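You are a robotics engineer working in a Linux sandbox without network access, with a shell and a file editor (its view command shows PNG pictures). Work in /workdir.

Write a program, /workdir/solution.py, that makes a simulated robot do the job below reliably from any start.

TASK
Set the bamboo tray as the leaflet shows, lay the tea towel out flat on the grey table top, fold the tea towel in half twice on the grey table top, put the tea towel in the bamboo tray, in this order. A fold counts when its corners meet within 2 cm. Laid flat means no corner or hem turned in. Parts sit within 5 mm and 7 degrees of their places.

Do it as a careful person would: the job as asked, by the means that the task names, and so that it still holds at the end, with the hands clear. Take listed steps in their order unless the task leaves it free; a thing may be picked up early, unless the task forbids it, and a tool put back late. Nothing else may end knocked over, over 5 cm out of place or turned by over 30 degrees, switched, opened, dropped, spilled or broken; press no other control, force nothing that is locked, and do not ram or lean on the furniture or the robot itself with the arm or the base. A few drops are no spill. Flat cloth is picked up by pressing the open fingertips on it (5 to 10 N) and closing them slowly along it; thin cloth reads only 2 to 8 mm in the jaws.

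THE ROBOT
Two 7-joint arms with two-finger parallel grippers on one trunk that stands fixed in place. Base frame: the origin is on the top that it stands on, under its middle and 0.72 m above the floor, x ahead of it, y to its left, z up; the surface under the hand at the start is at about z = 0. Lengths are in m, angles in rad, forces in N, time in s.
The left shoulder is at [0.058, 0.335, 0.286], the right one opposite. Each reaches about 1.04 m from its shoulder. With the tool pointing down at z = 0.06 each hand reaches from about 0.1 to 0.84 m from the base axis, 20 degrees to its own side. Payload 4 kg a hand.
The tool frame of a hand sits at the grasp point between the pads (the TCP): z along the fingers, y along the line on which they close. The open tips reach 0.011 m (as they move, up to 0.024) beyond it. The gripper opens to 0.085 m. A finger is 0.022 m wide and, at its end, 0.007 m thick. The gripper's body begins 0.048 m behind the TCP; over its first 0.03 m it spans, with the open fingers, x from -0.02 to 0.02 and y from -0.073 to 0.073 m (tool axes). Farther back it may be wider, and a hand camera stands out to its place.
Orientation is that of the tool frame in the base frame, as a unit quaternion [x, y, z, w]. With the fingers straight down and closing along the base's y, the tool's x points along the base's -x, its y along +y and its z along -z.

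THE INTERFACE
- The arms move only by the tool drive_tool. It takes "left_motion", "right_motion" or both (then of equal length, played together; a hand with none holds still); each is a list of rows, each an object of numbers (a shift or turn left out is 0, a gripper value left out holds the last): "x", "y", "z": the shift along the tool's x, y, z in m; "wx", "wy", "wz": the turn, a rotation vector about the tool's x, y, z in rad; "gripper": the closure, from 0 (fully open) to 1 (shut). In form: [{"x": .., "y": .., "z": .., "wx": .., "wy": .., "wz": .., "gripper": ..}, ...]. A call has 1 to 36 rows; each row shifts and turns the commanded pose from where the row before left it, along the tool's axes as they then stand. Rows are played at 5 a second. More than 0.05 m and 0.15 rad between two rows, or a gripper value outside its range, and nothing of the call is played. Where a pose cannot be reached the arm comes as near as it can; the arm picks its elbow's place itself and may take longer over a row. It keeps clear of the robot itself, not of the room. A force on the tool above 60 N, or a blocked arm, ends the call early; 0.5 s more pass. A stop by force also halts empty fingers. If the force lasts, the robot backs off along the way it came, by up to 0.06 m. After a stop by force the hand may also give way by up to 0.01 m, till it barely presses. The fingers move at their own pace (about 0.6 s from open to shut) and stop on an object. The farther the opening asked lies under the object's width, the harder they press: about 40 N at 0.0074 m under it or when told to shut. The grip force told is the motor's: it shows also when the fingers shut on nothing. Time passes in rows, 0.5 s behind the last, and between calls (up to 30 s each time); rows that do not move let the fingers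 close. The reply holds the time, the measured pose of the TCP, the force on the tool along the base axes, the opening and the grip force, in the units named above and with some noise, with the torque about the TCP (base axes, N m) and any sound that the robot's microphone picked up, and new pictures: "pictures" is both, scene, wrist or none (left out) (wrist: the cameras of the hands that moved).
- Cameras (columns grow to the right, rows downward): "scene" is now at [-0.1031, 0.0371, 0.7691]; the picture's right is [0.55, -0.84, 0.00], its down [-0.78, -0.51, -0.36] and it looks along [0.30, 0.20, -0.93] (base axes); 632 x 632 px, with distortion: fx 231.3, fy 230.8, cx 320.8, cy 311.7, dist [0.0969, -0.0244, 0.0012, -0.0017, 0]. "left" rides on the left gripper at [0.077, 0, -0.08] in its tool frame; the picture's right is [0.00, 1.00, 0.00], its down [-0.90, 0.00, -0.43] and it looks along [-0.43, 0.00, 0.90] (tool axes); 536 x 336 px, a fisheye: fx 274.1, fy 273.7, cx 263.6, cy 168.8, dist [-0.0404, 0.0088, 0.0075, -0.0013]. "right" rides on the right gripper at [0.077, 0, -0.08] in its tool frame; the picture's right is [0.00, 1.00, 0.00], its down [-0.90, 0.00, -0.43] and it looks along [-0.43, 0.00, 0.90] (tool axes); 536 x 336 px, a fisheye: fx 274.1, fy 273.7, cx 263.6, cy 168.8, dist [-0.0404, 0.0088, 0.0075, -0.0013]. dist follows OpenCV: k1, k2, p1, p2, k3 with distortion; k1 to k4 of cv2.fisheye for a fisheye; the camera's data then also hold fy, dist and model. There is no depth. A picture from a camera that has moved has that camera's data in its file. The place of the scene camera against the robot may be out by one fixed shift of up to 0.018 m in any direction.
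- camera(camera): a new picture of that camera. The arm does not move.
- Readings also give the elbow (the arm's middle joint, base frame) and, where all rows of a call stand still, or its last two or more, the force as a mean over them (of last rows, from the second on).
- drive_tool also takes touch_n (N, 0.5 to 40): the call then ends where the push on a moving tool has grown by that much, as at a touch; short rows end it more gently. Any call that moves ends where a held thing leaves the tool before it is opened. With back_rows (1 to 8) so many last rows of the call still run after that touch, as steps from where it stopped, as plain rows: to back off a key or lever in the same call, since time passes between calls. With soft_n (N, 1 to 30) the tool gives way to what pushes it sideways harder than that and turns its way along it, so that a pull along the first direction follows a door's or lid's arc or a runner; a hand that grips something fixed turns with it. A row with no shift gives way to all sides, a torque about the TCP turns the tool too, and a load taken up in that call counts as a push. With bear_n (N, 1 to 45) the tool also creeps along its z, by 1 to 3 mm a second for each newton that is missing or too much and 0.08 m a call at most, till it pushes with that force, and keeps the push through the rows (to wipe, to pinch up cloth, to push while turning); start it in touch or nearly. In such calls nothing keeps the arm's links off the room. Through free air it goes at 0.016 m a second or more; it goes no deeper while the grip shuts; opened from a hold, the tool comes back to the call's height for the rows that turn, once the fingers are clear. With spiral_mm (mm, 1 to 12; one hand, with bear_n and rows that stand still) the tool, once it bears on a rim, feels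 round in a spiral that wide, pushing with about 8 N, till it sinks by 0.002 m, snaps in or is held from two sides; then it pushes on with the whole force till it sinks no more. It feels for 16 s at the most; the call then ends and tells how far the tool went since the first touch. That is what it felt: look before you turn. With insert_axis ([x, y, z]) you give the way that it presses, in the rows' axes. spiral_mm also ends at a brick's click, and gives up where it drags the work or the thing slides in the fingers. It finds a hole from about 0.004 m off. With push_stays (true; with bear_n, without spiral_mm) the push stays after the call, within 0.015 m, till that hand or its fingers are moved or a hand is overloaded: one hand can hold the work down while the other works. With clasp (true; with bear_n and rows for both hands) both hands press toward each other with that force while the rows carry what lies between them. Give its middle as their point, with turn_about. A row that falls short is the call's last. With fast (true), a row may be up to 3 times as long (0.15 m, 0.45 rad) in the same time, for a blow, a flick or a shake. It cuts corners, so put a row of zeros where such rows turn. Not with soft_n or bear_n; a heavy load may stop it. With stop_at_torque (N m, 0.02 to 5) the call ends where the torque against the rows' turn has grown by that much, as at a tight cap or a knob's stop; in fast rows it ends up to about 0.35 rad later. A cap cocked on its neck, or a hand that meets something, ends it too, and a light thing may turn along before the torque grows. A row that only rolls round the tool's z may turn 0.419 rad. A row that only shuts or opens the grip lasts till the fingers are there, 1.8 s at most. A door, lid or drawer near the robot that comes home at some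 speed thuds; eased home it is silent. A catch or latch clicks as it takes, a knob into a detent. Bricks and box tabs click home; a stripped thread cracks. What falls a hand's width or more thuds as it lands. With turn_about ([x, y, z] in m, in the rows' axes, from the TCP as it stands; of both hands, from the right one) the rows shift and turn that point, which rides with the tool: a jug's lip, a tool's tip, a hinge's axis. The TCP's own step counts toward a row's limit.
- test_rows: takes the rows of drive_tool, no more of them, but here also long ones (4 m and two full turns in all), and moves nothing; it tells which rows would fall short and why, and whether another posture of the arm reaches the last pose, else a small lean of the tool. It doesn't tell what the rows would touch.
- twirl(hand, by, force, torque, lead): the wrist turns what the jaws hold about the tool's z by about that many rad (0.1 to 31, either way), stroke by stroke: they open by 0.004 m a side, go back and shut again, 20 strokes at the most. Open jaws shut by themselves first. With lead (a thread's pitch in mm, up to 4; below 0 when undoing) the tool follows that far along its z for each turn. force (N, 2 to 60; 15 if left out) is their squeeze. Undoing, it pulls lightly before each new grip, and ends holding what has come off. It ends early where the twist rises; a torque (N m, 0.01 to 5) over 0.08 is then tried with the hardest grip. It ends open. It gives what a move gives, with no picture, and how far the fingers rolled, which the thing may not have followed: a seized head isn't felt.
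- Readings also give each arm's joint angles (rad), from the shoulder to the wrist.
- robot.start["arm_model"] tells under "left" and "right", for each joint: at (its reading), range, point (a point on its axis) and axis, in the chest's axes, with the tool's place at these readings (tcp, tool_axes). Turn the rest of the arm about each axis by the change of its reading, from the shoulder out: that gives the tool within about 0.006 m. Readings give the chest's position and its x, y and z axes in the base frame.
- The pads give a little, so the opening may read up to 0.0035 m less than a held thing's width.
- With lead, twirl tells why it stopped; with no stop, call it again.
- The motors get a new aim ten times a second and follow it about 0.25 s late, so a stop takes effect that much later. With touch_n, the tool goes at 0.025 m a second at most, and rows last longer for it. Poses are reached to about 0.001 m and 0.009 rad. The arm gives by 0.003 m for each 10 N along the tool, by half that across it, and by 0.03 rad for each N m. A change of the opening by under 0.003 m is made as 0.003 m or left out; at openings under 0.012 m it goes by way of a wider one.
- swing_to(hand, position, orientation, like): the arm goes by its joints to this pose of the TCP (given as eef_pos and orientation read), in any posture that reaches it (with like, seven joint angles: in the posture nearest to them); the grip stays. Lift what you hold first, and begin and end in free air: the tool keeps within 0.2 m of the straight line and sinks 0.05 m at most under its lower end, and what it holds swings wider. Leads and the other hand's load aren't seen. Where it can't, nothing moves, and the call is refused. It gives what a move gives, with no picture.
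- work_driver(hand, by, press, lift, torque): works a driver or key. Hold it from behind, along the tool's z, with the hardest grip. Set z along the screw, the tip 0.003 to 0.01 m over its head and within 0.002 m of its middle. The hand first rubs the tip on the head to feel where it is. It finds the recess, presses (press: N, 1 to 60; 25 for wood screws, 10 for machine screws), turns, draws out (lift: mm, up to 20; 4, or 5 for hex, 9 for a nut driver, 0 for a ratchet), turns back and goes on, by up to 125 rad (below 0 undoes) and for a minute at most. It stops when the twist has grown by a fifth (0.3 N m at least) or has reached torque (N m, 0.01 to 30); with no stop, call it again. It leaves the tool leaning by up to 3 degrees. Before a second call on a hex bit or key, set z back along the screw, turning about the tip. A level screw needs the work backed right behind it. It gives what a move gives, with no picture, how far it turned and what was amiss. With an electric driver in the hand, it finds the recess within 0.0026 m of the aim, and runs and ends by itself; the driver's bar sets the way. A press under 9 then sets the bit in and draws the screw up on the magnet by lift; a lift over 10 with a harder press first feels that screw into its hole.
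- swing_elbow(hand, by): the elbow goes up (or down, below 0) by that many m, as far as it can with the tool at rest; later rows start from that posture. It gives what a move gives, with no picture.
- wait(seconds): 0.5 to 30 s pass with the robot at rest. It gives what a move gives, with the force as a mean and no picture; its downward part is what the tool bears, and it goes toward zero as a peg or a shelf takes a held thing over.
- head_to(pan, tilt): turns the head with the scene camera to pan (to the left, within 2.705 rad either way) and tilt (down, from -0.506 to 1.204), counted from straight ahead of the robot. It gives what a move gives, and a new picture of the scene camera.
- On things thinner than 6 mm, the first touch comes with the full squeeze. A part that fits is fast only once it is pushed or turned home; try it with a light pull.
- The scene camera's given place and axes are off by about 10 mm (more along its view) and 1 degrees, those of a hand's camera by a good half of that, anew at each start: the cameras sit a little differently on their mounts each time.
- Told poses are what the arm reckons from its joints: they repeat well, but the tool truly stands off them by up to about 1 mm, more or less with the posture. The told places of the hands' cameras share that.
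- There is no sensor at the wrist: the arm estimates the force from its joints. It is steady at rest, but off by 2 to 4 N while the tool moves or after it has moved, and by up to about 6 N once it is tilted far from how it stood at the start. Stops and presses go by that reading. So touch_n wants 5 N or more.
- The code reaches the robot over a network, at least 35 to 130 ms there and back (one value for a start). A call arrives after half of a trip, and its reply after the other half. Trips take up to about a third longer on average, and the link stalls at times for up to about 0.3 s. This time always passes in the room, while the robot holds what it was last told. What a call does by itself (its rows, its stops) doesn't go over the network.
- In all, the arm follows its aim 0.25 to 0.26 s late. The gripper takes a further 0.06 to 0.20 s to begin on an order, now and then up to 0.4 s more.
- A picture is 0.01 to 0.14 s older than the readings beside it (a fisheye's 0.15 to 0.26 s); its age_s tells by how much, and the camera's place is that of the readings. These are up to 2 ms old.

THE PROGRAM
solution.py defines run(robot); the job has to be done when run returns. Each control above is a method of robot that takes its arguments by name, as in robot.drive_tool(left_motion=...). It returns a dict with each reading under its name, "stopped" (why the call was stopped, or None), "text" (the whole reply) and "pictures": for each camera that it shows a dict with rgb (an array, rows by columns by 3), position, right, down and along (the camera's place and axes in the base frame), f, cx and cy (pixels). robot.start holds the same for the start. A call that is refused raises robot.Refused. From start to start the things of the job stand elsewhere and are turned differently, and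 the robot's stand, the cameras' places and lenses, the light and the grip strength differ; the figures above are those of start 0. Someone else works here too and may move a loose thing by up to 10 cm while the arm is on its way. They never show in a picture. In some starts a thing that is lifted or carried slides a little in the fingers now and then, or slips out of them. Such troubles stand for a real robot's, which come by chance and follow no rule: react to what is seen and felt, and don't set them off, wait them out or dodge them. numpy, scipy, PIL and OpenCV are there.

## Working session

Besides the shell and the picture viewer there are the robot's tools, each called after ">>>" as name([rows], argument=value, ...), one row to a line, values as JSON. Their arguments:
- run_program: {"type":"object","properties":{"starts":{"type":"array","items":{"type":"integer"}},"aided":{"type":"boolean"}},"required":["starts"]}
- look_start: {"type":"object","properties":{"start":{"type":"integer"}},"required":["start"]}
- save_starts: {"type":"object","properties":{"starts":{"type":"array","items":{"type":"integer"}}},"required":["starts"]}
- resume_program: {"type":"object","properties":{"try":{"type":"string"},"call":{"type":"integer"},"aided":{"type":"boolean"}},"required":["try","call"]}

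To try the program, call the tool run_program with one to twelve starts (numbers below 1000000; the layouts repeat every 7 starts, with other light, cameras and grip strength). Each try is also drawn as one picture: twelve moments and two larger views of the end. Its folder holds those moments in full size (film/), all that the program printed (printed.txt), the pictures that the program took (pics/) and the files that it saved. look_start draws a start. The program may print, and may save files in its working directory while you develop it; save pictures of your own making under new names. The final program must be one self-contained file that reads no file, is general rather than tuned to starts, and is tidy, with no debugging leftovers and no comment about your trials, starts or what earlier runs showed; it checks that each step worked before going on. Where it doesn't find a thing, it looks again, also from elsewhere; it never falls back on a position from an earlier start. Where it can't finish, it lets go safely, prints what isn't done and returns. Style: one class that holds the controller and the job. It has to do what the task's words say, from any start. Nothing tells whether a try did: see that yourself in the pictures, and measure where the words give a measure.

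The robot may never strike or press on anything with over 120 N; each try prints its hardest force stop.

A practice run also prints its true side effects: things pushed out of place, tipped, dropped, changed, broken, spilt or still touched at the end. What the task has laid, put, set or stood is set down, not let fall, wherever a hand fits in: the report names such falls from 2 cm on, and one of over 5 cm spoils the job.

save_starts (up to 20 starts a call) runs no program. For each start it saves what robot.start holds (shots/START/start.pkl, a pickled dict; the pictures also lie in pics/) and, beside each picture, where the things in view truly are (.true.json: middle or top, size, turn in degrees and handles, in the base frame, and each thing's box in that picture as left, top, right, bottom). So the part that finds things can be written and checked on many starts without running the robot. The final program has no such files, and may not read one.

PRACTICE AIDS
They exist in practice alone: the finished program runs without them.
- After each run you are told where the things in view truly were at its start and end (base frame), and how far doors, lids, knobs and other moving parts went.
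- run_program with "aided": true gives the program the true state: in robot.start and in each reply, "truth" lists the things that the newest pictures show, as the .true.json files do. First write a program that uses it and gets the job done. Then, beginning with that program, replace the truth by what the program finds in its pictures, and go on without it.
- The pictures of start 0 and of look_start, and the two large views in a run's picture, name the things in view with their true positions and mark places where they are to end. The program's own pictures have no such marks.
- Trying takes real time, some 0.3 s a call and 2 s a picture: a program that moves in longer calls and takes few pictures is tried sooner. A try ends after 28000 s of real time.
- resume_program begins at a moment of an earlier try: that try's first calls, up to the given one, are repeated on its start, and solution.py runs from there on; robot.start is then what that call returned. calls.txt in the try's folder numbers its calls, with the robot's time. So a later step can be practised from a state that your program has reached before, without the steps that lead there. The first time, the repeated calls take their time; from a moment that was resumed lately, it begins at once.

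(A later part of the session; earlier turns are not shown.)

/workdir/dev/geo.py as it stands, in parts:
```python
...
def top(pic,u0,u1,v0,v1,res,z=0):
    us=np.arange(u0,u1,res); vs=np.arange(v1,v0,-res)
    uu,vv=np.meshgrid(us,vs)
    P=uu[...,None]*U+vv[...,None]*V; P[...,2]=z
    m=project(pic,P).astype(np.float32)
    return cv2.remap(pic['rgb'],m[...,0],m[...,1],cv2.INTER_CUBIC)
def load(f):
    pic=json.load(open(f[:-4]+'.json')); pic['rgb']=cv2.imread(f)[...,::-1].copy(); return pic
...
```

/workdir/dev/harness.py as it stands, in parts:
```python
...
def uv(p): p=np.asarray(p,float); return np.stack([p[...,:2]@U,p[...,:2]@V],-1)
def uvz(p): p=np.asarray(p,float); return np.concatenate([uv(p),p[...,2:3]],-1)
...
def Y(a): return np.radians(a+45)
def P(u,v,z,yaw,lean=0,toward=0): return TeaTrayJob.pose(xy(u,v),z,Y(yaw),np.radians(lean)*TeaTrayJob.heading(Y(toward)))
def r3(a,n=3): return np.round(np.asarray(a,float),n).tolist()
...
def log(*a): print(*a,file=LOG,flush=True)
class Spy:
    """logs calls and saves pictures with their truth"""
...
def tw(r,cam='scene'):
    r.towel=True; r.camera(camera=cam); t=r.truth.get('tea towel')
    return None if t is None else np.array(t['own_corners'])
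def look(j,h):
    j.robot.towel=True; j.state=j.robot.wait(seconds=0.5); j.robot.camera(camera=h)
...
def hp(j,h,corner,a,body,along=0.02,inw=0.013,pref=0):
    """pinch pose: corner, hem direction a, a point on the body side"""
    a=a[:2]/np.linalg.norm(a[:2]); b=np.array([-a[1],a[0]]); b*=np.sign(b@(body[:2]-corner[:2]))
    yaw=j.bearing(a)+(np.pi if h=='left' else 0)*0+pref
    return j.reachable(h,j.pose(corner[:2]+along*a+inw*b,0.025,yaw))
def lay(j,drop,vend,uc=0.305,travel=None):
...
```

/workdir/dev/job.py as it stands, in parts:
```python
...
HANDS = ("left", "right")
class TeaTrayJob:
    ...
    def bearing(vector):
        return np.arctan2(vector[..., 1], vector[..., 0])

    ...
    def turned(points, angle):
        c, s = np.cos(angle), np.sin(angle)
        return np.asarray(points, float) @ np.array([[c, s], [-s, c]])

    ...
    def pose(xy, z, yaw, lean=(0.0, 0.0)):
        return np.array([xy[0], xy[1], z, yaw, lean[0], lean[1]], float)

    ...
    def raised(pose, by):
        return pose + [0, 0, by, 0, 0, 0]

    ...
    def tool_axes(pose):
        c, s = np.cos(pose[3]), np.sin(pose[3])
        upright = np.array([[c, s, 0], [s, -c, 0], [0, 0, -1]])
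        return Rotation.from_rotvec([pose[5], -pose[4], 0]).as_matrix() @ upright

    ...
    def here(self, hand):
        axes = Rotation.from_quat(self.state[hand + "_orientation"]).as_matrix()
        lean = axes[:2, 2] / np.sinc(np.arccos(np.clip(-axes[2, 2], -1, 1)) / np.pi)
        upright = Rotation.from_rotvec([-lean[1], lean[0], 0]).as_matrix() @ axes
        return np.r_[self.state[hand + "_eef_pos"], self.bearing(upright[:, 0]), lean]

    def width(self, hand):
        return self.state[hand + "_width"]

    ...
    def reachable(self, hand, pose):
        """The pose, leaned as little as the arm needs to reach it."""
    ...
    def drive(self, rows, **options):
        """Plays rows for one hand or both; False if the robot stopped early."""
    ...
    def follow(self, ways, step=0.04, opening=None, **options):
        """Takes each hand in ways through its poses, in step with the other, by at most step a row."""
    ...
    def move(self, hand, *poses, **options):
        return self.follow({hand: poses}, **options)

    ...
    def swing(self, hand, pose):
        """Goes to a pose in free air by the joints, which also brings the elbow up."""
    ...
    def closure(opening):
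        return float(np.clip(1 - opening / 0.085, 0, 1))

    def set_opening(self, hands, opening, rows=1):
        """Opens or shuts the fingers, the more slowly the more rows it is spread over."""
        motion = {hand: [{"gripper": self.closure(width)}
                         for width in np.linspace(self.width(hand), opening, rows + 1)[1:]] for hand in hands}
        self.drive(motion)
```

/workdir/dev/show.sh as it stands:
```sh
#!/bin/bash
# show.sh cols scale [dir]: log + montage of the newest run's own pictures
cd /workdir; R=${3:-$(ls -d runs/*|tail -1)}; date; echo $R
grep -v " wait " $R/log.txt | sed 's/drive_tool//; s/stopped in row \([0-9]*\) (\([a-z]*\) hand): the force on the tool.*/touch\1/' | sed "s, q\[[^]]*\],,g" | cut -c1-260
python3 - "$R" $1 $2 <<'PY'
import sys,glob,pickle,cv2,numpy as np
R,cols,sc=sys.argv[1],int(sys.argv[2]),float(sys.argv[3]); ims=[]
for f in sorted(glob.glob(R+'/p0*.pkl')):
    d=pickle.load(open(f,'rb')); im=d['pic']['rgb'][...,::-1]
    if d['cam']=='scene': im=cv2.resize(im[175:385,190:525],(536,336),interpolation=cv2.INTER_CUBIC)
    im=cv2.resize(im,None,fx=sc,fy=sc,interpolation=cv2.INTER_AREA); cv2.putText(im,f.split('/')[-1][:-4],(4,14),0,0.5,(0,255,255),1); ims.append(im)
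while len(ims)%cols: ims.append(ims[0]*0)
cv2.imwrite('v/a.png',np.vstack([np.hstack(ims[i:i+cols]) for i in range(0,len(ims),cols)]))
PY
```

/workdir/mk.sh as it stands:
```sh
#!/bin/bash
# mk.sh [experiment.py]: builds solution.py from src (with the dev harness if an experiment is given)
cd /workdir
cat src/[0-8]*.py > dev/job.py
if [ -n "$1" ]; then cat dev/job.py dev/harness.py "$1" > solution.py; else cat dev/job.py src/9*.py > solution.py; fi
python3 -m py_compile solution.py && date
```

```bash
cd /workdir && ./dev/show.sh 3 1 | cut -c1-180
```

```text
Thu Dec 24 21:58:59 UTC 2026
runs/019_start5
1  t365/2  l[0.4803, -0.0995, 0.1499] w0.04 F[-2.1, -0.7, -1.9] r[0.3999, -0.2995, 0.2002] w0.0851 F[0.7, -0.6, -1.2] 
2 swing_to t379/11  l[0.4804, -0.0003, 0.1999] w0.04 F[-0.6, -1.2, 0.0] 
3 swing_to t383/14  r[0.1498, -0.0505, 0.1499] w0.0851 F[-0.6, 0.2, -1.0] 
4 camera scene towel [[0.144, -0.173, 0.001], [0.136, 0.1, 0.001], [0.493, 0.105, 0.013], [0.492, -0.157, 0.001]] 1.0 0.013
5  t384/16  r[0.1503, 0.0408, 0.0697] w0.0851 F[-0.6, -0.1, -1.4] 
6  t386/18  l[0.476, 0.0993, 0.0342] w0.04 F[-1.3, 0.6, 0.4] r[0.151, 0.0952, 0.0342] w0.0405 F[0.4, 0.4, -0.5] 
7  t388/20 {'touch_n': 5} r[0.152, 0.0945, 0.0238] w0.0405 F[0.4, -0.3, 0.4] touch5
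8  t392/29 {'bear_n': 7} r[0.1532, 0.0953, 0.0252] w0.0 F[1.4, -0.4, 7.6] 
9  t393/31 {'touch_n': 5} l[0.4755, 0.0988, 0.0257] w0.04 F[-1.8, -0.6, 0.5] touch5
10  t401/48 {'bear_n': 7} l[0.4763, 0.0984, 0.0268] w0.0068 F[-2.3, -1.3, 5.5] 
12 camera left towel [[0.143, -0.158, 0.001], [0.139, 0.113, 0.001], [0.494, 0.095, 0.011], [0.494, -0.146, 0.001]] 0.97 0.018
13  t406/61  l[0.4753, -0.1338, 0.0324] w0.002 F[-3.1, -1.2, -1.1] r[0.1523, -0.1467, 0.0338] w0.0 F[0.0, -2.3, -1.9] 
14 camera scene towel [[0.146, -0.13, 0.001], [0.214, 0.071, 0.005], [0.494, -0.129, 0.023], [0.494, -0.151, 0.001]] 0.6 0.034
15  t408/66  l[0.4754, -0.1337, 0.0324] w0.0299 F[-2.1, -1.7, -1.2] r[0.1526, -0.1469, 0.0346] w0.0299 F[-1.0, -1.6, 0.3] 
16  t409/68  l[0.4759, -0.1583, 0.0727] w0.0299 F[-1.8, -0.6, 0.4] r[0.1529, -0.1721, 0.073] w0.0297 F[-0.6, 0.0, -2.3] 
17  t412/69  l[0.5503, -0.1003, 0.2495] w0.0851 F[-0.7, -0.8, -1.2] r[0.28, -0.1007, 0.2496] w0.0851 F[-0.8, 0.4, -0.7] 
19 camera right towel [[0.146, -0.13, 0.001], [0.214, 0.074, 0.014], [0.486, -0.14, 0.011], [0.496, -0.151, 0.001]] 0.61 0.032
20 camera scene towel [[0.146, -0.13, 0.001], [0.214, 0.074, 0.014], [0.486, -0.14, 0.011], [0.496, -0.151, 0.001]] 0.61 0.032
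21  t415/73  l[0.6496, -0.0005, 0.2498] w0.0851 F[-1.6, 0.0, -0.5] 
22  t419/75  r[0.4402, -0.1484, 0.2023] w0.0851 F[-1.0, -1.4, -0.5] 
23  t421/79  r[0.4866, -0.0875, 0.0334] w0.0405 F[-1.5, 1.3, -0.2] 
24  t423/82 {'touch_n': 5} r[0.487, -0.0859, 0.024] w0.0407 F[0.0, -0.7, 0.6] touch5
25  t431/103 {'bear_n': 7} r[0.4876, -0.0861, 0.0255] w0.0053 F[-0.7, -1.7, 7.1] 
27 camera right towel [[0.158, -0.135, 0.006], [0.221, 0.068, 0.01], [0.469, -0.135, 0.011], [0.514, -0.148, 0.001]] 0.61 0.03
28  t438/123  r[0.1999, 0.0268, 0.0365] w0.0024 F[0.1, -0.9, -0.9] 
30 camera right towel [[0.158, -0.136, 0.006], [0.211, 0.073, 0.007], [0.195, -0.023, 0.016], [0.346, 0.062, 0.001]] 0.33 0.048
31  t440/130  r[0.2006, 0.0274, 0.0356] w0.0304 F[0.3, -0.1, -0.4] 
32  t442/132  r[0.1855, 0.0269, 0.076] w0.0304 F[-1.0, 0.8, -1.5] 
33  t445/137  r[0.2199, -0.1496, 0.1784] w0.0851 F[0.0, 0.4, 0.1] 
35 camera right towel [[0.158, -0.136, 0.006], [0.212, 0.071, 0.006], [0.199, -0.029, 0.003], [0.349, 0.063, 0.001]] 0.34 0.045
36  t450/143  r[0.2201, -0.2798, 0.0606] w0.0851 F[-0.6, -2.3, -1.1] 
38 camera right towel [[0.158, -0.136, 0.006], [0.212, 0.071, 0.006], [0.199, -0.029, 0.003], [0.349, 0.063, 0.001]] 0.34 0.045
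```

View /workdir/v/a.png

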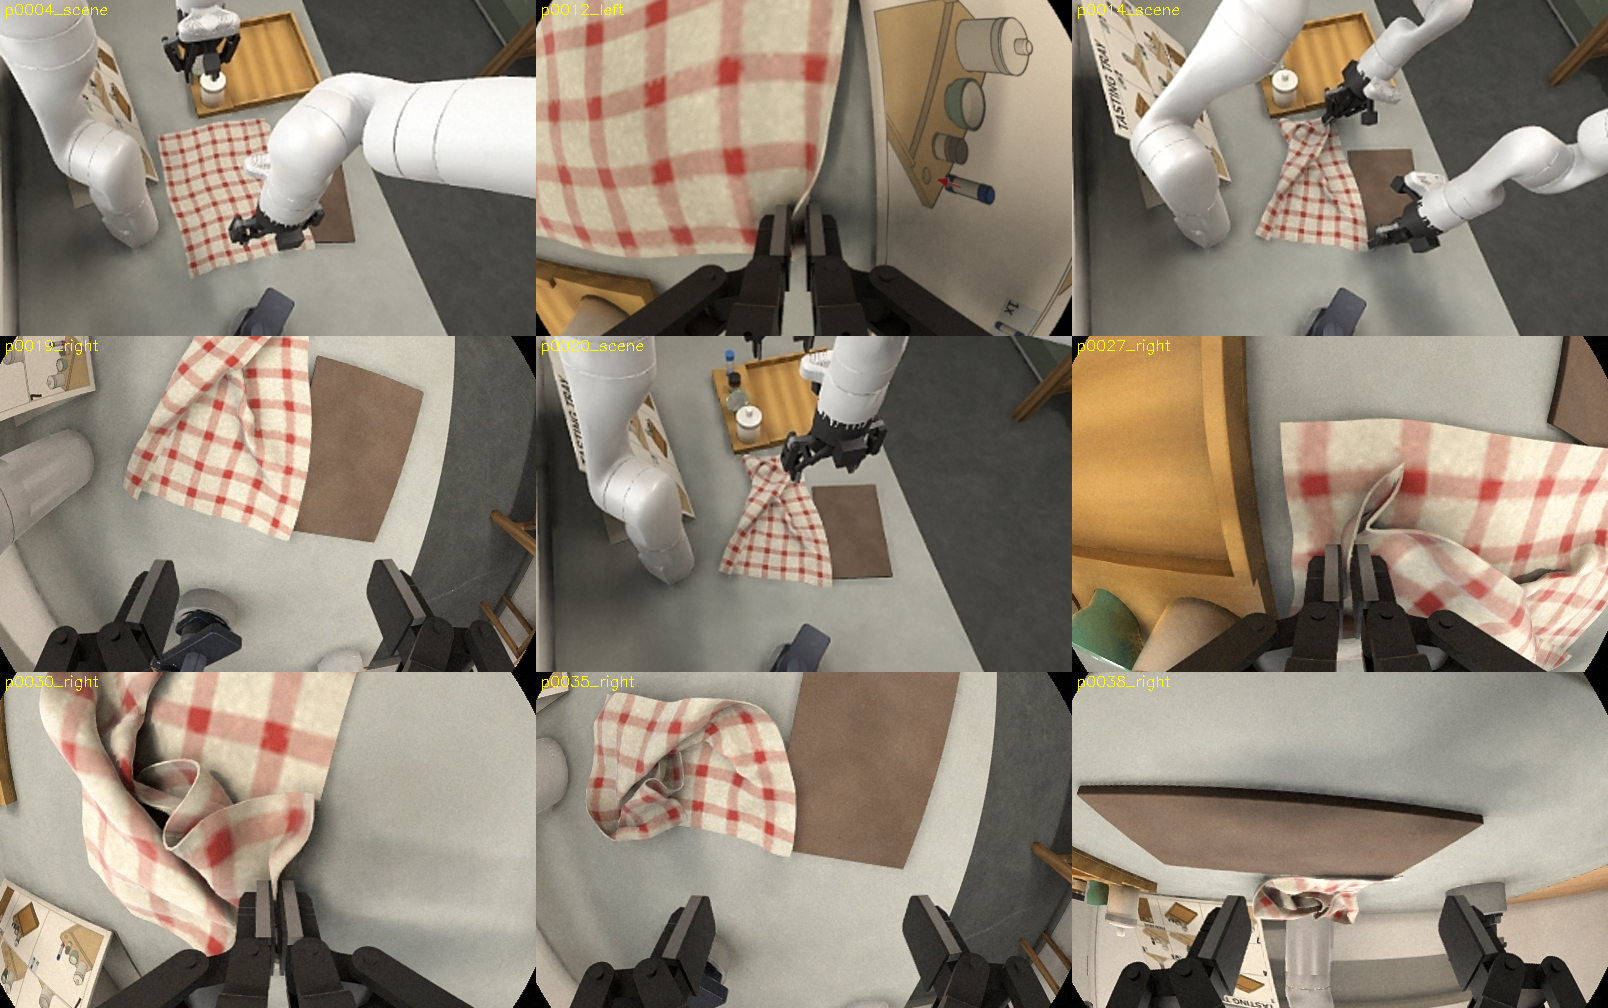

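```bash
cd /workdir && cat >> dev/harness.py <<'EOF'
def pinch2(j,ps,op=0.024,force=8):
    j.follow({h:[np.r_[p[:2],0.07,p[3:]],np.r_[p[:2],0.036,p[3:]]] for h,p in ps.items()},opening=op)
    j.follow({h:[np.r_[p[:2],0.029,p[3:]]] for h,p in ps.items()},step=0.004,touch_n=5)
    j.drive({h:[{},{},{}]+[dict(gripper=float(g)) for g in np.linspace(j.closure(op),1,5)[1:]]+[{}] for h in ps},bear_n=force)
    if min(j.width(h) for h in ps)<0.0006: raise SystemExit('missed')
def tc(j,h):
    look(j,h); return np.array(j.robot.truth['tea towel']['own_corners'])
def fold(j,ends,H,lean,zend=0.034):
    S={h:j.here(h) for h in ends}; ways={}
    for h,e in ends.items():
        s=S[h]; d=e-s[:2]; n=d/np.linalg.norm(d)
        ways[h]=[j.reachable(h,j.pose(s[:2]+d*t,zend+H*z,s[3],-n*np.radians(lean)*k)) for t,z,k in [(0.1,0.25,0),(0.3,0.8,0),(0.5,1,0.3),(0.75,0.75,0.7),(0.93,0.3,1),(1,0,1)]]
    j.follow(ways,step=0.02); tw(j.robot)
    j.set_opening(list(ends),0.025,2)
    j.follow({h:[j.here(h)+np.r_[-0.045*j.tool_axes(j.here(h))[:,2],0,0,0]] for h in ends},step=0.02)
EOF
cat > dev/e11.py <<'EOF'
def run(robot):
    r=Spy(robot); j=r.job=TeaTrayJob(r); L='left'; R='right'
    j.follow({L:[P(0.48,-0.1,0.15,85)],R:[P(0.4,-0.3,0.2,-90)]}); j.swing(L,P(0.48,0.0,0.2,180)); j.swing(R,P(0.33,-0.25,0.1,-90))
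    j.move(R,P(0.33,-0.25,0.03,-90)); j.move(R,P(0.33,-0.25,0.0,-90),step=0.004,touch_n=5); j.drive({R:[{},{}]},bear_n=12)
    z=j.here(R)[2]; j.move(R,P(0.33,-0.29,z,-80),P(0.05,-0.27,z,-80),step=0.02,bear_n=12); j.move(R,P(0.05,-0.27,0.08,-80),P(0.2,-0.2,0.15,0))
    c=tw(r)
    pinch2(j,{R:hp(j,R,c[0],c[3]-c[0],c[1],0.018,0.018),L:hp(j,L,c[3],c[0]-c[3],c[1],0.018,0.018)})
    tc(j,L)
    c=lay(j,0.27,0.0,travel=0.3)
EOF
./mk.sh dev/e11.py
```

```text
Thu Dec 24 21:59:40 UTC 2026
```

>>> resume_program(try="018_start5", call=260, aided=true)

```text
start 5: the program crashed; ended at 398 s after 12 calls; force stops 0; side effects: tea towel is still touched; picture: runs/020_start5/film.png
truly, at the start (base frame, m): brewing cup middle [0.388, 0.118, 0.037], turned 35.0 degrees; steel infuser middle [0.258, 0.025, 0.032], turned 35.0 degrees; china lid middle [0.379, 0.01, 0.021], turned 35.0 degrees; tasting bowl middle [0.306, -0.042, 0.027], turned 35.0 degrees; sample jar middle [0.446, 0.054, 0.032], turned 35.0 degrees; sand timer middle [0.32, 0.075, 0.042], turned 35.0 degrees; tea towel middle [0.588, 0.655, 0.017], its own corners [[0.648, 0.542, 0.001], [0.746, 0.611, 0.001], [0.558, 0.821, 0.001], [0.446, 0.727, 0.001]], 43% lying open; grey table top top [0.235, 0.289, 0.0], turned -135.0 degrees; bamboo tray top [0.589, 0.309, 0.006], turned 45.0 degrees; tasting leaflet middle [0.223, 0.575, 0.133], turned 53.0 degrees; short parts board middle [0.346, 0.039, 0.003], turned 35.0 degrees; bamboo tray middle [0.56, 0.338, 0.012], turned 45.0 degrees
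truly, at the end (base frame, m): brewing cup middle [0.427, 0.368, 0.037], turned 82.0 degrees; steel infuser middle [0.428, 0.367, 0.052], turned 77.0 degrees; china lid middle [0.427, 0.367, 0.086], turned 82.0 degrees; tasting bowl middle [0.477, 0.426, 0.032], turned -7.0 degrees; sample jar middle [0.527, 0.473, 0.032], turned 80.0 degrees; sand timer middle [0.564, 0.511, 0.042], turned 37.0 degrees; tea towel middle [0.257, 0.208, 0.002], its own corners [[0.221, -0.021, 0.001], [0.034, 0.179, 0.001], [0.295, 0.421, 0.013], [0.456, 0.228, 0.007]], 96% lying open; grey table top top [0.235, 0.289, 0.0], turned -135.0 degrees; bamboo tray top [0.603, 0.327, 0.006], turned 46.0 degrees; bamboo tray middle [0.573, 0.356, 0.012], turned 46.0 degrees; short parts board middle [0.162, -0.173, 0.003], turned 43.0 degrees; tasting leaflet middle [0.223, 0.575, 0.133], turned 53.0 degrees
missed
```

```bash
cd /workdir && ./dev/show.sh 3 1 | cut -c1-180
```

```text
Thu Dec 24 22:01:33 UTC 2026
runs/020_start5
1  t364/2  l[0.4799, -0.0996, 0.1499] w0.04 F[-0.6, -1.3, -1.1] r[0.4005, -0.3, 0.2] w0.0851 F[0.9, 0.1, 0.1] 
2 swing_to t379/12  l[0.4802, -0.0001, 0.2003] w0.04 F[0.0, -1.0, 0.5] 
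3 swing_to t381/13  r[0.3299, -0.2494, 0.1] w0.0851 F[0.8, 0.2, -0.6] 
4  t382/14  r[0.3312, -0.2502, 0.0308] w0.0851 F[-0.2, 0.4, -0.2] 
5  t384/16 {'touch_n': 5} r[0.3297, -0.2501, 0.0165] w0.0851 F[-0.7, -0.3, 0.4] touch6
6  t385/18 {'bear_n': 12} r[0.3298, -0.25, 0.0163] w0.0856 F[-3.7, -3.8, 12.8] 
7  t389/26 {'bear_n': 12} r[0.0544, -0.2696, 0.0156] w0.0869 F[4.6, 3.8, 11.4] 
8  t392/29  r[0.1974, -0.1995, 0.142] w0.0851 F[-0.4, -0.3, -0.7] 
9 camera scene towel [[0.143, -0.173, 0.001], [0.136, 0.1, 0.001], [0.493, 0.105, 0.013], [0.492, -0.157, 0.001]] 1.0 0.013
10  t394/32  l[0.4728, -0.1405, 0.0354] w0.024 F[-0.8, 0.1, -0.3] r[0.1594, -0.1536, 0.0354] w0.0235 F[-1.2, -0.4, -0.9] 
11  t395/34 {'touch_n': 5} l[0.4744, -0.1392, 0.0293] w0.024 F[-1.4, 0.9, -0.7] r[0.1611, -0.1534, 0.0287] w0.0235 F[-1.4, 0.6, -0.2] 
12  t398/41 {'bear_n': 8} l[0.4735, -0.1404, 0.0254] w0.0011 F[-1.1, -1.9, 8.0] r[0.1619, -0.1534, 0.0253] w0.0 F[0.4, -1.7, 7.5] 
```

View /workdir/v/a.png

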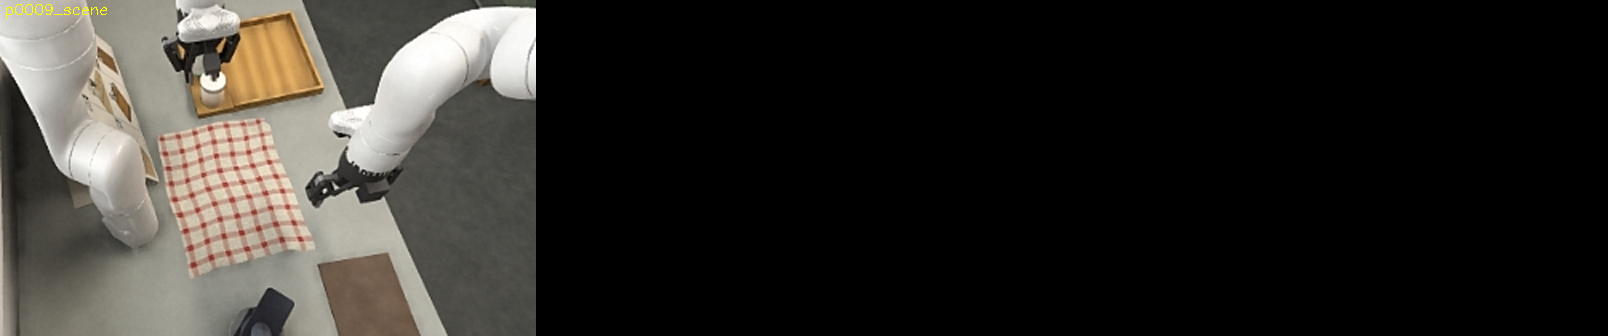

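```bash
cd /workdir && grep -n camera runs/020_start5/calls.txt | tail -1 && cat > dev/e12.py <<'EOF'
def run(robot):
    r=Spy(robot); j=r.job=TeaTrayJob(r); L='left'; R='right'
    def T(): r.camera(camera='scene'); return np.array(r.truth['tea towel']['own_corners'])
    c=T()
    for op,inw in [(0.04,0.026),(0.04,0.02),(0.04,0.013),(0.05,0.03),(0.05,0.02),(0.032,0.022),(0.032,0.016),(0.04,0.026),(0.04,0.02)]:
        ps={R:hp(j,R,c[0],c[3]-c[0],c[1],0.018,inw),L:hp(j,L,c[3],c[0]-c[3],c[1],0.018,inw)}
        try: pinch2(j,ps,op)
        except SystemExit: pass
        w0=[j.width(h) for h in HANDS]
        j.follow({h:[j.raised(j.here(h),0.04)] for h in HANDS},step=0.015); c1=T()
        rel=lambda c:[r3(1000*(uvz(c[i])-uvz(j.here(h))*[1,1,k]),0) for h,i in((L,3),(R,0))]
        k=1; o=f'RES {op} {inw} w {w0} {[j.width(h) for h in HANDS]} held {rel(c1)}'
        j.follow({h:[j.raised(j.here(h),-0.034)+np.r_[-0.01*V,0,0,0,0]] for h in HANDS},step=0.015); j.set_opening(HANDS,0.04); j.follow({h:[j.raised(j.here(h),0.04)] for h in HANDS}); c2=T(); k=0
        log(o,'after',rel(c2),'far moved',r3(1000*uv(c2[[2,1]]-c[[2,1]]),0),r.truth['tea towel']['lies_open'],r.truth['tea towel']['top_z']); c=c2
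    j.follow({L:[P(0.55,-0.1,0.25,180)],R:[P(0.28,-0.15,0.22,0)]},opening=0.085); look(j,R)
EOF
./mk.sh dev/e12.py
```

```text
269:269 392.1 s camera
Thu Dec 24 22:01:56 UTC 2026
```

>>> resume_program(try="020_start5", call=269, aided=true)

```text
start 5: the program ran to its end; ended at 528 s after 85 calls; force stops 0; side effects: none; picture: runs/021_start5/film.png
truly, at the start (base frame, m): brewing cup middle [0.388, 0.118, 0.037], turned 35.0 degrees; steel infuser middle [0.258, 0.025, 0.032], turned 35.0 degrees; china lid middle [0.379, 0.01, 0.021], turned 35.0 degrees; tasting bowl middle [0.306, -0.042, 0.027], turned 35.0 degrees; sample jar middle [0.446, 0.054, 0.032], turned 35.0 degrees; sand timer middle [0.32, 0.075, 0.042], turned 35.0 degrees; tea towel middle [0.588, 0.655, 0.017], its own corners [[0.648, 0.542, 0.001], [0.746, 0.611, 0.001], [0.558, 0.821, 0.001], [0.446, 0.727, 0.001]], 43% lying open; grey table top top [0.235, 0.289, 0.0], turned -135.0 degrees; bamboo tray top [0.589, 0.309, 0.006], turned 45.0 degrees; tasting leaflet middle [0.223, 0.575, 0.133], turned 53.0 degrees; short parts board middle [0.346, 0.039, 0.003], turned 35.0 degrees; bamboo tray middle [0.56, 0.338, 0.012], turned 45.0 degrees
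truly, at the end (base frame, m): brewing cup middle [0.427, 0.368, 0.037], turned 82.0 degrees; steel infuser middle [0.428, 0.367, 0.052], turned 77.0 degrees; china lid middle [0.427, 0.367, 0.086], turned 82.0 degrees; tasting bowl middle [0.477, 0.426, 0.032], turned -7.0 degrees; sample jar middle [0.527, 0.473, 0.032], turned 80.0 degrees; sand timer middle [0.564, 0.511, 0.042], turned 37.0 degrees; tea towel middle [0.395, 0.093, 0.003], its own corners [[0.351, -0.128, 0.001], [0.172, 0.066, 0.001], [0.442, 0.299, 0.013], [0.58, 0.107, 0.001]], 94% lying open; grey table top top [0.235, 0.289, 0.0], turned -135.0 degrees; bamboo tray top [0.603, 0.327, 0.006], turned 46.0 degrees; bamboo tray middle [0.573, 0.356, 0.012], turned 46.0 degrees; short parts board middle [0.162, -0.173, 0.003], turned 43.0 degrees; tasting leaflet middle [0.223, 0.575, 0.133], turned 53.0 degrees
```

```bash
cd /workdir && R=$(ls -d runs/*|tail -1) && grep RES $R/log.txt | sed 's/\.0\([],]\)/\1/g' && python3 -c "
import pickle,glob,cv2,sys
sys.path.insert(0,'dev')
from geo import *
d=pickle.load(open(sorted(glob.glob('$R/p0*right.pkl'))[-1],'rb')); cv2.imwrite('v/a.png',top(d['pic'],0.05,0.56,-0.38,0.1,0.0006)[...,::-1])"
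```

```text
RES 0.04 0.026 w [0.0029, 0.0033] [0.0029, 0.002] held [[22, -9, -38], [-21, -0, -25]] after [[20, -41, 1], [-21, -19, 1]] far moved [[8, -28], [8, -16]] 0.98 0.015
RES 0.04 0.02 w [0.0033, 0.0084] [0.0033, 0.0024] held [[15, -9, -40], [-14, 0, -30]] after [[13, -39, 1], [-20, -21, 1]] far moved [[8, -30], [8, -18]] 0.96 0.014
RES 0.04 0.013 w [0.0035, 0.0112] [0.0033, 0.0108] held [[12, -2, -24], [-14, -3, -14]] after [[7, -29, 1], [-13, -29, 1]] far moved [[4, -26], [4, -21]] 0.96 0.014
RES 0.05 0.03 w [0.004, 0.0117] [0.004, 0.0117] held [[14, -3, -26], [-19, -6, -41]] after [[16, -38, 1], [-22, -46, 1]] far moved [[9, -43], [11, -23]] 0.93 0.017
RES 0.05 0.02 w [0.0097, 0.0033] [0.004, 0.0024] held [[16, -2, -24], [-13, 1, -26]] after [[19, -31, 1], [-15, -22, 1]] far moved [[2, -22], [4, -19]] 0.91 0.018
RES 0.032 0.022 w [0.0033, 0.0064] [0.0029, 0.0024] held [[13, -17, -33], [-15, 1, -36]] after [[16, -42, 1], [-17, -35, 1]] far moved [[-1, -1], [-3, -17]] 0.96 0.015
RES 0.032 0.016 w [0.0121, 0.0055] [0.0033, 0.0024] held [[15, -2, -30], [-18, 1, -27]] after [[9, -12, 1], [-16, -26, 1]] far moved [[-0, -14], [2, -15]] 0.97 0.014
RES 0.04 0.026 w [0.0024, 0.0029] [0.0024, 0.0029] held [[23, -14, -40], [-17, -1, -32]] after [[25, -20, 1], [-12, -35, 3]] far moved [[0, -18], [-4, -25]] 0.94 0.024
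RES 0.04 0.02 w [0.0029, 0.0033] [0.0024, 0.0029] held [[20, -15, -33], [-17, -1, -25]] after [[24, -36, 1], [-15, -34, 1]] far moved [[1, -23], [1, -21]] 0.94 0.019
```

View /workdir/v/a.png

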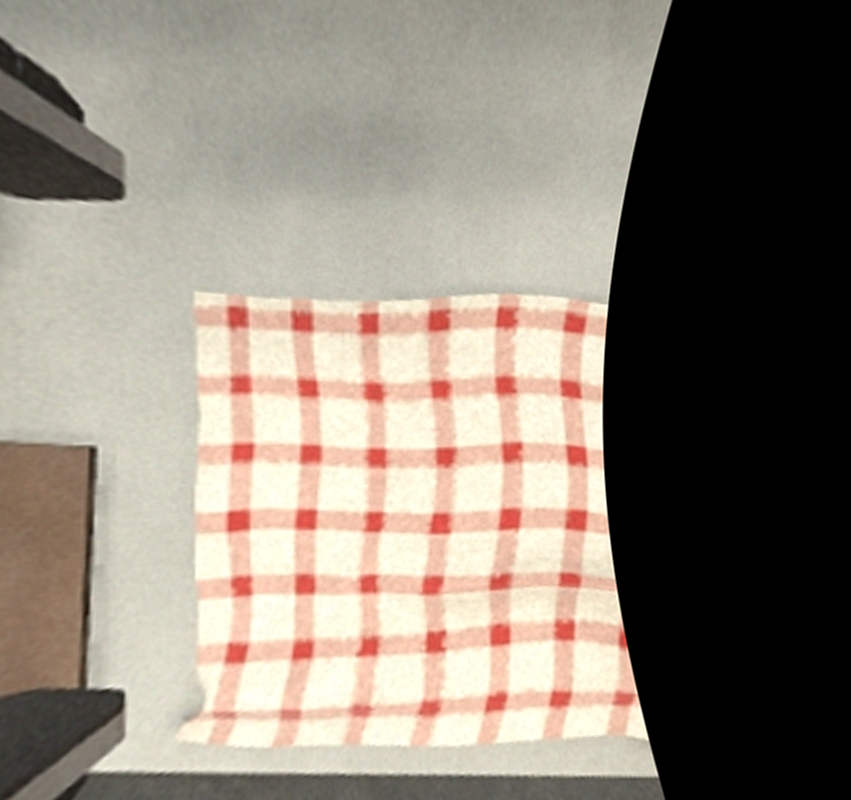

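```bash
cd /workdir && cat > dev/e13.py <<'EOF'
def run(robot):
    r=Spy(robot); j=r.job=TeaTrayJob(r); L='left'; R='right'
    c=tw(r)
    pinch2(j,{R:hp(j,R,c[0],c[3]-c[0],c[1],0.018,0.014),L:hp(j,L,c[3],c[0]-c[3],c[1],0.018,0.014)},0.036)
    j.follow({h:[j.raised(j.here(h),0.01),j.raised(j.here(h),0.01)+np.r_[-0.11*V,0,0,0,0]] for h in HANDS},step=0.02)
    c=tw(r)
    fold(j,{L:c[2,:2]-0.018*U-0.015*V,R:c[1,:2]+0.018*U-0.015*V},0.105,25)
    j.follow({L:[P(0.55,-0.05,0.25,180)],R:[P(0.36,-0.1,0.25,0)]},opening=0.085); c=tc(j,R)
    j.move(L,P(0.65,0.0,0.25,180)); j.move(R,P(0.2,-0.1,0.15,-90))
    s=(c[0]+c[1])[:2]/2+0.016*U-0.06*V
    pinch2(j,{R:j.pose(s,0.025,Y(-90))},0.04); c=tc(j,R)
    fold(j,{R:(c[2]+c[3])[:2]/2-0.015*U-0.06*V},0.14,25,0.04)
    j.move(R,P(0.4,-0.08,0.18,-90),opening=0.085); look(j,R)
    j.move(R,P(0.36,-0.25,0.06,-90,45,90)); look(j,R)
EOF
./mk.sh dev/e13.py
```

```text
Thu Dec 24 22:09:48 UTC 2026
```

>>> resume_program(try="020_start5", call=269, aided=true)

```text
start 5: the program ran to its end; ended at 446 s after 30 calls; force stops 0; side effects: none; picture: runs/022_start5/film.png
truly, at the start (base frame, m): brewing cup middle [0.388, 0.118, 0.037], turned 35.0 degrees; steel infuser middle [0.258, 0.025, 0.032], turned 35.0 degrees; china lid middle [0.379, 0.01, 0.021], turned 35.0 degrees; tasting bowl middle [0.306, -0.042, 0.027], turned 35.0 degrees; sample jar middle [0.446, 0.054, 0.032], turned 35.0 degrees; sand timer middle [0.32, 0.075, 0.042], turned 35.0 degrees; tea towel middle [0.588, 0.655, 0.017], its own corners [[0.648, 0.542, 0.001], [0.746, 0.611, 0.001], [0.558, 0.821, 0.001], [0.446, 0.727, 0.001]], 43% lying open; grey table top top [0.235, 0.289, 0.0], turned -135.0 degrees; bamboo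 tray top [0.589, 0.309, 0.006], turned 45.0 degrees; tasting leaflet middle [0.223, 0.575, 0.133], turned 53.0 degrees; short parts board middle [0.346, 0.039, 0.003], turned 35.0 degrees; bamboo tray middle [0.56, 0.338, 0.012], turned 45.0 degrees
truly, at the end (base frame, m): brewing cup middle [0.427, 0.368, 0.037], turned 82.0 degrees; steel infuser middle [0.428, 0.367, 0.052], turned 77.0 degrees; china lid middle [0.427, 0.367, 0.086], turned 82.0 degrees; tasting bowl middle [0.477, 0.426, 0.032], turned -7.0 degrees; sample jar middle [0.527, 0.473, 0.032], turned 80.0 degrees; sand timer middle [0.564, 0.511, 0.042], turned 37.0 degrees; tea towel middle [0.319, 0.218, 0.008], its own corners [[0.346, 0.318, 0.008], [0.238, 0.194, 0.003], [0.347, 0.332, 0.006], [0.343, 0.322, 0.017]], 30% lying open; grey table top top [0.235, 0.289, 0.0], turned -135.0 degrees; bamboo tray top [0.603, 0.327, 0.006], turned 46.0 degrees; bamboo tray middle [0.573, 0.356, 0.012], turned 46.0 degrees; tasting leaflet middle [0.223, 0.575, 0.133], turned 53.0 degrees; short parts board middle [0.162, -0.173, 0.003], turned 43.0 degrees
```

```bash
cd /workdir && ./dev/show.sh 3 1 | cut -c1-180
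```

```text
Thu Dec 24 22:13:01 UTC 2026
runs/022_start5
1 camera scene towel [[0.143, -0.173, 0.001], [0.136, 0.1, 0.001], [0.493, 0.105, 0.013], [0.492, -0.157, 0.001]] 1.0 0.013
2  t394/4  l[0.4732, -0.1441, 0.0357] w0.0361 F[-0.2, -0.7, -0.2] r[0.1603, -0.1573, 0.0354] w0.0361 F[-1.6, 0.0, -0.7] 
3  t395/6 {'touch_n': 5} l[0.4737, -0.1429, 0.0294] w0.0361 F[-1.6, 1.0, -0.5] r[0.1603, -0.1575, 0.0292] w0.0361 F[-2.2, 0.5, -0.2] 
4  t403/28 {'bear_n': 8} l[0.4743, -0.1436, 0.0254] w0.0033 F[-1.4, 1.2, 8.9] r[0.1609, -0.1563, 0.0252] w0.0033 F[-1.2, -1.0, 7.1] 
5  t405/38  l[0.473, -0.2536, 0.0308] w0.0033 F[-0.4, -2.2, 0.4] r[0.1606, -0.2676, 0.032] w0.0033 F[-1.7, 0.7, -0.5] 
6 camera scene towel [[0.142, -0.269, 0.007], [0.135, -0.022, 0.001], [0.492, -0.016, 0.013], [0.491, -0.253, 0.009]] 0.93 0.023
7  t410/65  l[0.4748, -0.0304, 0.0331] w0.0033 F[0.0, -1.5, -0.4] r[0.1535, -0.0368, 0.0336] w0.0033 F[-1.5, 0.7, 0.8] 
8 camera scene towel [[0.135, -0.049, 0.013], [0.136, -0.022, 0.001], [0.492, -0.017, 0.012], [0.486, -0.033, 0.007]] 0.47 0.028
9  t411/70  l[0.4747, -0.0303, 0.0333] w0.0253 F[1.2, -1.5, 0.1] r[0.1536, -0.0363, 0.0331] w0.0253 F[-1.6, 0.4, 0.9] 
10  t412/72  l[0.4878, -0.0251, 0.077] w0.0253 F[0.2, -0.7, -0.3] r[0.1524, -0.0169, 0.0742] w0.0253 F[-1.5, 0.5, 0.9] 
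11  t414/75  l[0.5491, -0.0491, 0.2504] w0.0847 F[-0.6, -0.7, -1.1] r[0.361, -0.1013, 0.2502] w0.0847 F[-1.1, -0.6, -0.1] 
13 camera right towel [[0.132, -0.009, 0.01], [0.137, -0.021, 0.001], [0.493, -0.011, 0.006], [0.483, -0.016, 0.017]] 0.51 0.021
14  t417/79  l[0.65, 0.0004, 0.2504] w0.0847 F[-1.1, -0.6, -2.3] 
15  t420/81  r[0.1991, -0.1006, 0.1503] w0.0847 F[-0.7, -0.7, -0.1] 
16  t421/82  r[0.1503, -0.0748, 0.0351] w0.0405 F[-1.1, 0.4, 0.9] 
17  t422/84 {'touch_n': 5} r[0.1518, -0.0746, 0.0299] w0.0405 F[-1.4, 0.8, -0.5] 
18  t430/107 {'bear_n': 8} r[0.1529, -0.0744, 0.0257] w0.0033 F[-0.1, 1.4, 7.3] 
20 camera right towel [[0.141, -0.019, 0.034], [0.132, -0.033, 0.008], [0.479, -0.013, 0.006], [0.469, -0.019, 0.017]] 0.49 0.034
21  t437/130  r[0.4577, -0.0766, 0.0362] w0.0024 F[-0.5, 0.2, -0.9] 
22 camera scene towel [[0.472, -0.025, 0.018], [0.307, -0.033, 0.002], [0.48, -0.011, 0.006], [0.47, -0.017, 0.018]] 0.29 0.039
23  t438/134  r[0.4579, -0.0762, 0.0355] w0.0244 F[1.2, -0.5, -1.2] 
24  t440/136  r[0.4649, -0.0803, 0.0793] w0.0244 F[-0.1, 0.0, -0.2] 
25  t441/137  r[0.399, -0.0807, 0.1809] w0.0847 F[-1.6, 0.6, 0.1] 
27 camera right towel [[0.47, -0.02, 0.008], [0.305, -0.031, 0.003], [0.48, -0.011, 0.006], [0.47, -0.015, 0.017]] 0.3 0.038
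28  t444/142  r[0.3597, -0.2497, 0.0609] w0.0847 F[-1.7, -2.2, -2.3] 
30 camera right towel [[0.47, -0.02, 0.008], [0.305, -0.031, 0.003], [0.48, -0.011, 0.006], [0.47, -0.015, 0.017]] 0.3 0.038
```

View /workdir/v/a.png

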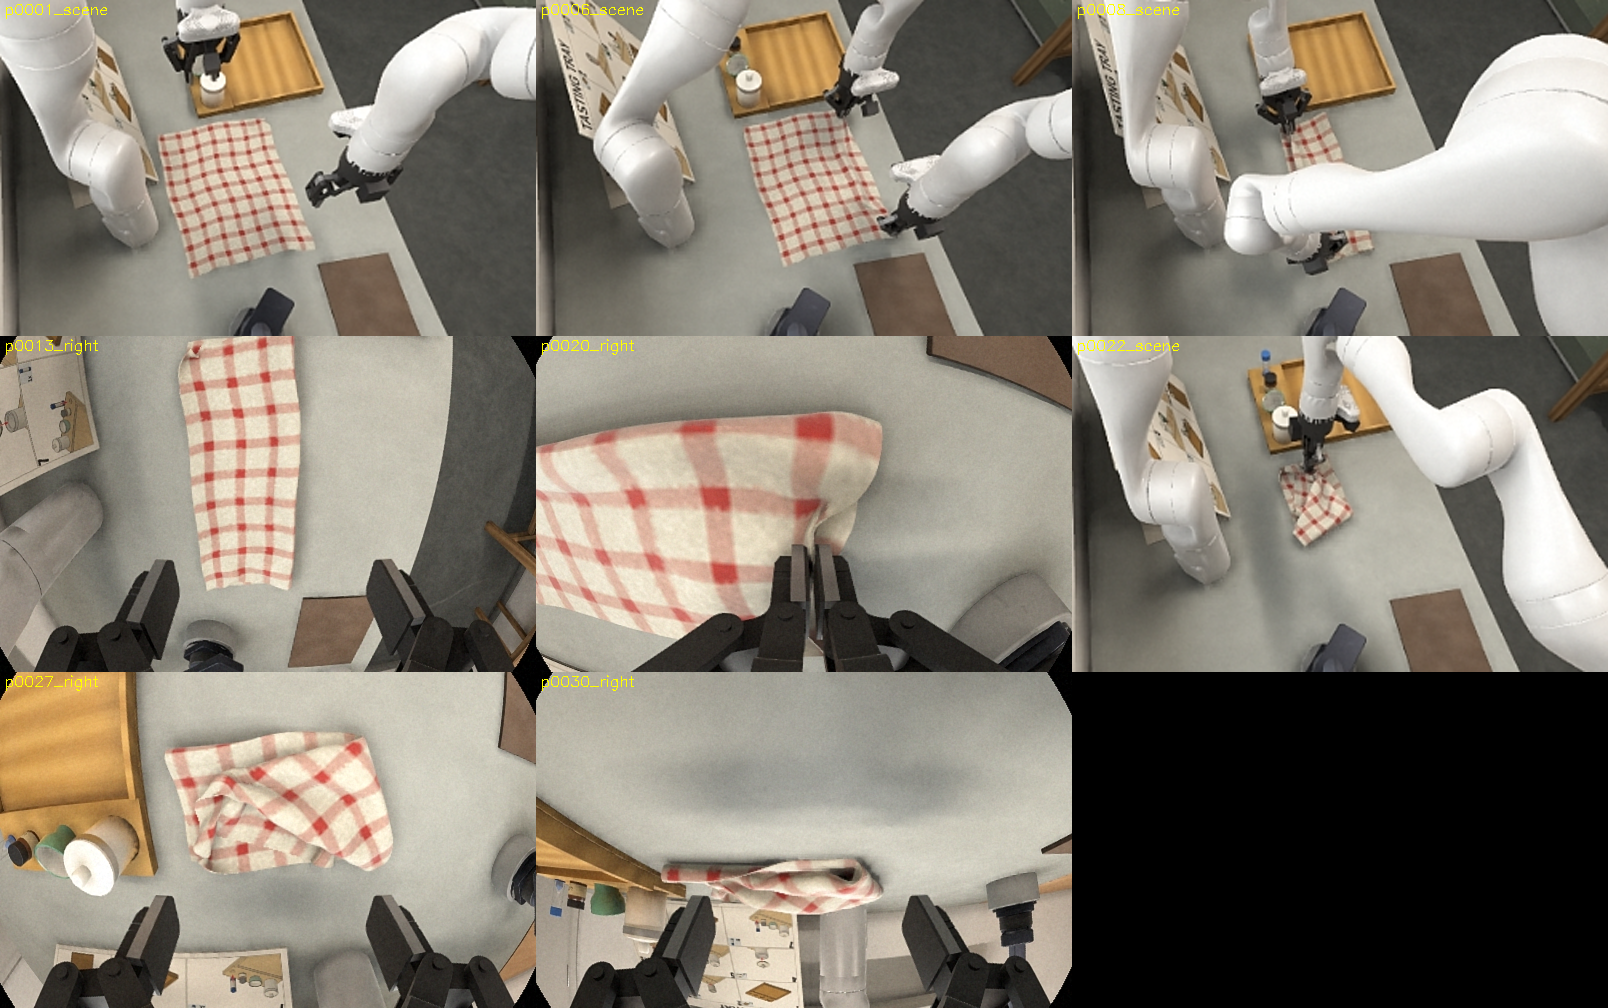

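```bash
cd /workdir && cat > dev/e14.py <<'EOF'
def run(robot):
    r=Spy(robot); j=r.job=TeaTrayJob(r); L='left'; R='right'
    def T(): r.camera(camera='scene'); return np.array(r.truth['tea towel']['own_corners'])
    c=T(); j.move(R,P(0.17,-0.08,0.12,-90))
    for op,inw,side,f in [(0.04,0.03,0.04,8),(0.06,0.04,0.04,8),(0.05,0.036,0.03,14),(0.07,0.045,0.05,8),(0.04,0.03,0.06,14)]:
        s=(c[0]+c[1])[:2]/2; a=(c[2]+c[3])[:2]/2-s; a/=np.linalg.norm(a); b=j.turned(a,-np.pi/2)
        try: pinch2(j,{R:j.pose(s+inw*a+side*b,0.025,j.bearing(b))},op,f)
        except SystemExit: pass
        w0=j.width(R); j.move(R,j.raised(j.here(R),0.07),step=0.015); c1=T(); r.camera(camera=R)
        rel=lambda c:[r3(1000*(uvz(c[i])-uvz(j.here(R))*[1,1,0]),0) for i in(0,1)]
        o=f'RES {op} {inw} {side} {f} w {w0} {j.width(R)} held {rel(c1)}'
        j.move(R,j.raised(j.here(R),-0.064),step=0.015); j.drive({R:[{},{},dict(gripper=j.closure(op/2)),dict(gripper=j.closure(op)),{},{}]},bear_n=4); j.move(R,j.raised(j.here(R),0.06)); c2=T(); r.camera(camera=R)
        log(o,'after',rel(c2),'far moved',r3(1000*uv(c2[[2,3]]-c[[2,3]]),0),r.truth['tea towel']['lies_open'],r.truth['tea towel']['top_z']); c=c2
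EOF
./mk.sh dev/e14.py
```

```text
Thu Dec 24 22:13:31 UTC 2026
```

>>> resume_program(try="022_start5", call=283, aided=true)

```text
start 5: the program ran to its end; ended at 497 s after 57 calls; force stops 0; side effects: none; picture: runs/023_start5/film.png
truly, at the start (base frame, m): brewing cup middle [0.388, 0.118, 0.037], turned 35.0 degrees; steel infuser middle [0.258, 0.025, 0.032], turned 35.0 degrees; china lid middle [0.379, 0.01, 0.021], turned 35.0 degrees; tasting bowl middle [0.306, -0.042, 0.027], turned 35.0 degrees; sample jar middle [0.446, 0.054, 0.032], turned 35.0 degrees; sand timer middle [0.32, 0.075, 0.042], turned 35.0 degrees; tea towel middle [0.588, 0.655, 0.017], its own corners [[0.648, 0.542, 0.001], [0.746, 0.611, 0.001], [0.558, 0.821, 0.001], [0.446, 0.727, 0.001]], 43% lying open; grey table top top [0.235, 0.289, 0.0], turned -135.0 degrees; bamboo tray top [0.589, 0.309, 0.006], turned 45.0 degrees; tasting leaflet middle [0.223, 0.575, 0.133], turned 53.0 degrees; short parts board middle [0.346, 0.039, 0.003], turned 35.0 degrees; bamboo tray middle [0.56, 0.338, 0.012], turned 45.0 degrees
truly, at the end (base frame, m): brewing cup middle [0.427, 0.368, 0.037], turned 82.0 degrees; steel infuser middle [0.428, 0.367, 0.052], turned 77.0 degrees; china lid middle [0.427, 0.367, 0.086], turned 82.0 degrees; tasting bowl middle [0.477, 0.426, 0.032], turned -7.0 degrees; sample jar middle [0.527, 0.473, 0.032], turned 80.0 degrees; sand timer middle [0.564, 0.511, 0.042], turned 37.0 degrees; tea towel middle [0.208, 0.123, 0.009], its own corners [[0.114, 0.177, 0.001], [0.115, 0.144, 0.001], [0.287, 0.26, 0.01], [0.266, 0.232, 0.018]], 40% lying open; grey table top top [0.235, 0.289, 0.0], turned -135.0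 degrees; bamboo tray top [0.603, 0.327, 0.006], turned 46.0 degrees; bamboo tray middle [0.573, 0.356, 0.012], turned 46.0 degrees; tasting leaflet middle [0.223, 0.575, 0.133], turned 53.0 degrees; short parts board middle [0.162, -0.173, 0.003], turned 43.0 degrees
```

```bash
cd /workdir && R=$(ls -d runs/*|tail -1) && grep RES $R/log.txt | sed 's/\.0\([],]\)/\1/g' && rm $R/p0*scene.pkl && ./dev/show.sh 4 0.7 >/dev/null
```

```text
RES 0.04 0.03 0.04 8 w 0.0044 0.004 held [[-4, 47, 72], [-11, 27, 49]] after [[-28, 53, 3], [-34, 30, 1]] far moved [[-35, -5], [-34, -6]] 0.48 0.021
RES 0.06 0.04 0.04 8 w 0.0068 0.0044 held [[11, 47, 63], [-8, 29, 57]] after [[-3, 54, 1], [-25, 33, 1]] far moved [[-42, 6], [-42, 6]] 0.43 0.035
RES 0.05 0.036 0.03 14 w 0.0077 0.0059 held [[20, 23, 2], [-24, 32, 1]] after [[-17, 49, 1], [-48, 30, 1]] far moved [[-31, 16], [-30, 15]] 0.42 0.029
RES 0.07 0.045 0.05 8 w 0.0044 0.0044 held [[4, 91, 35], [0, 64, 1]] after [[14, 85, 1], [-7, 63, 1]] far moved [[-10, -13], [-36, -11]] 0.38 0.042
RES 0.04 0.03 0.06 14 w 0.0044 0.0044 held [[-1, 80, 1], [-23, 55, 1]] after [[-21, 86, 1], [-44, 62, 1]] far moved [[11, -13], [11, -13]] 0.4 0.037
```

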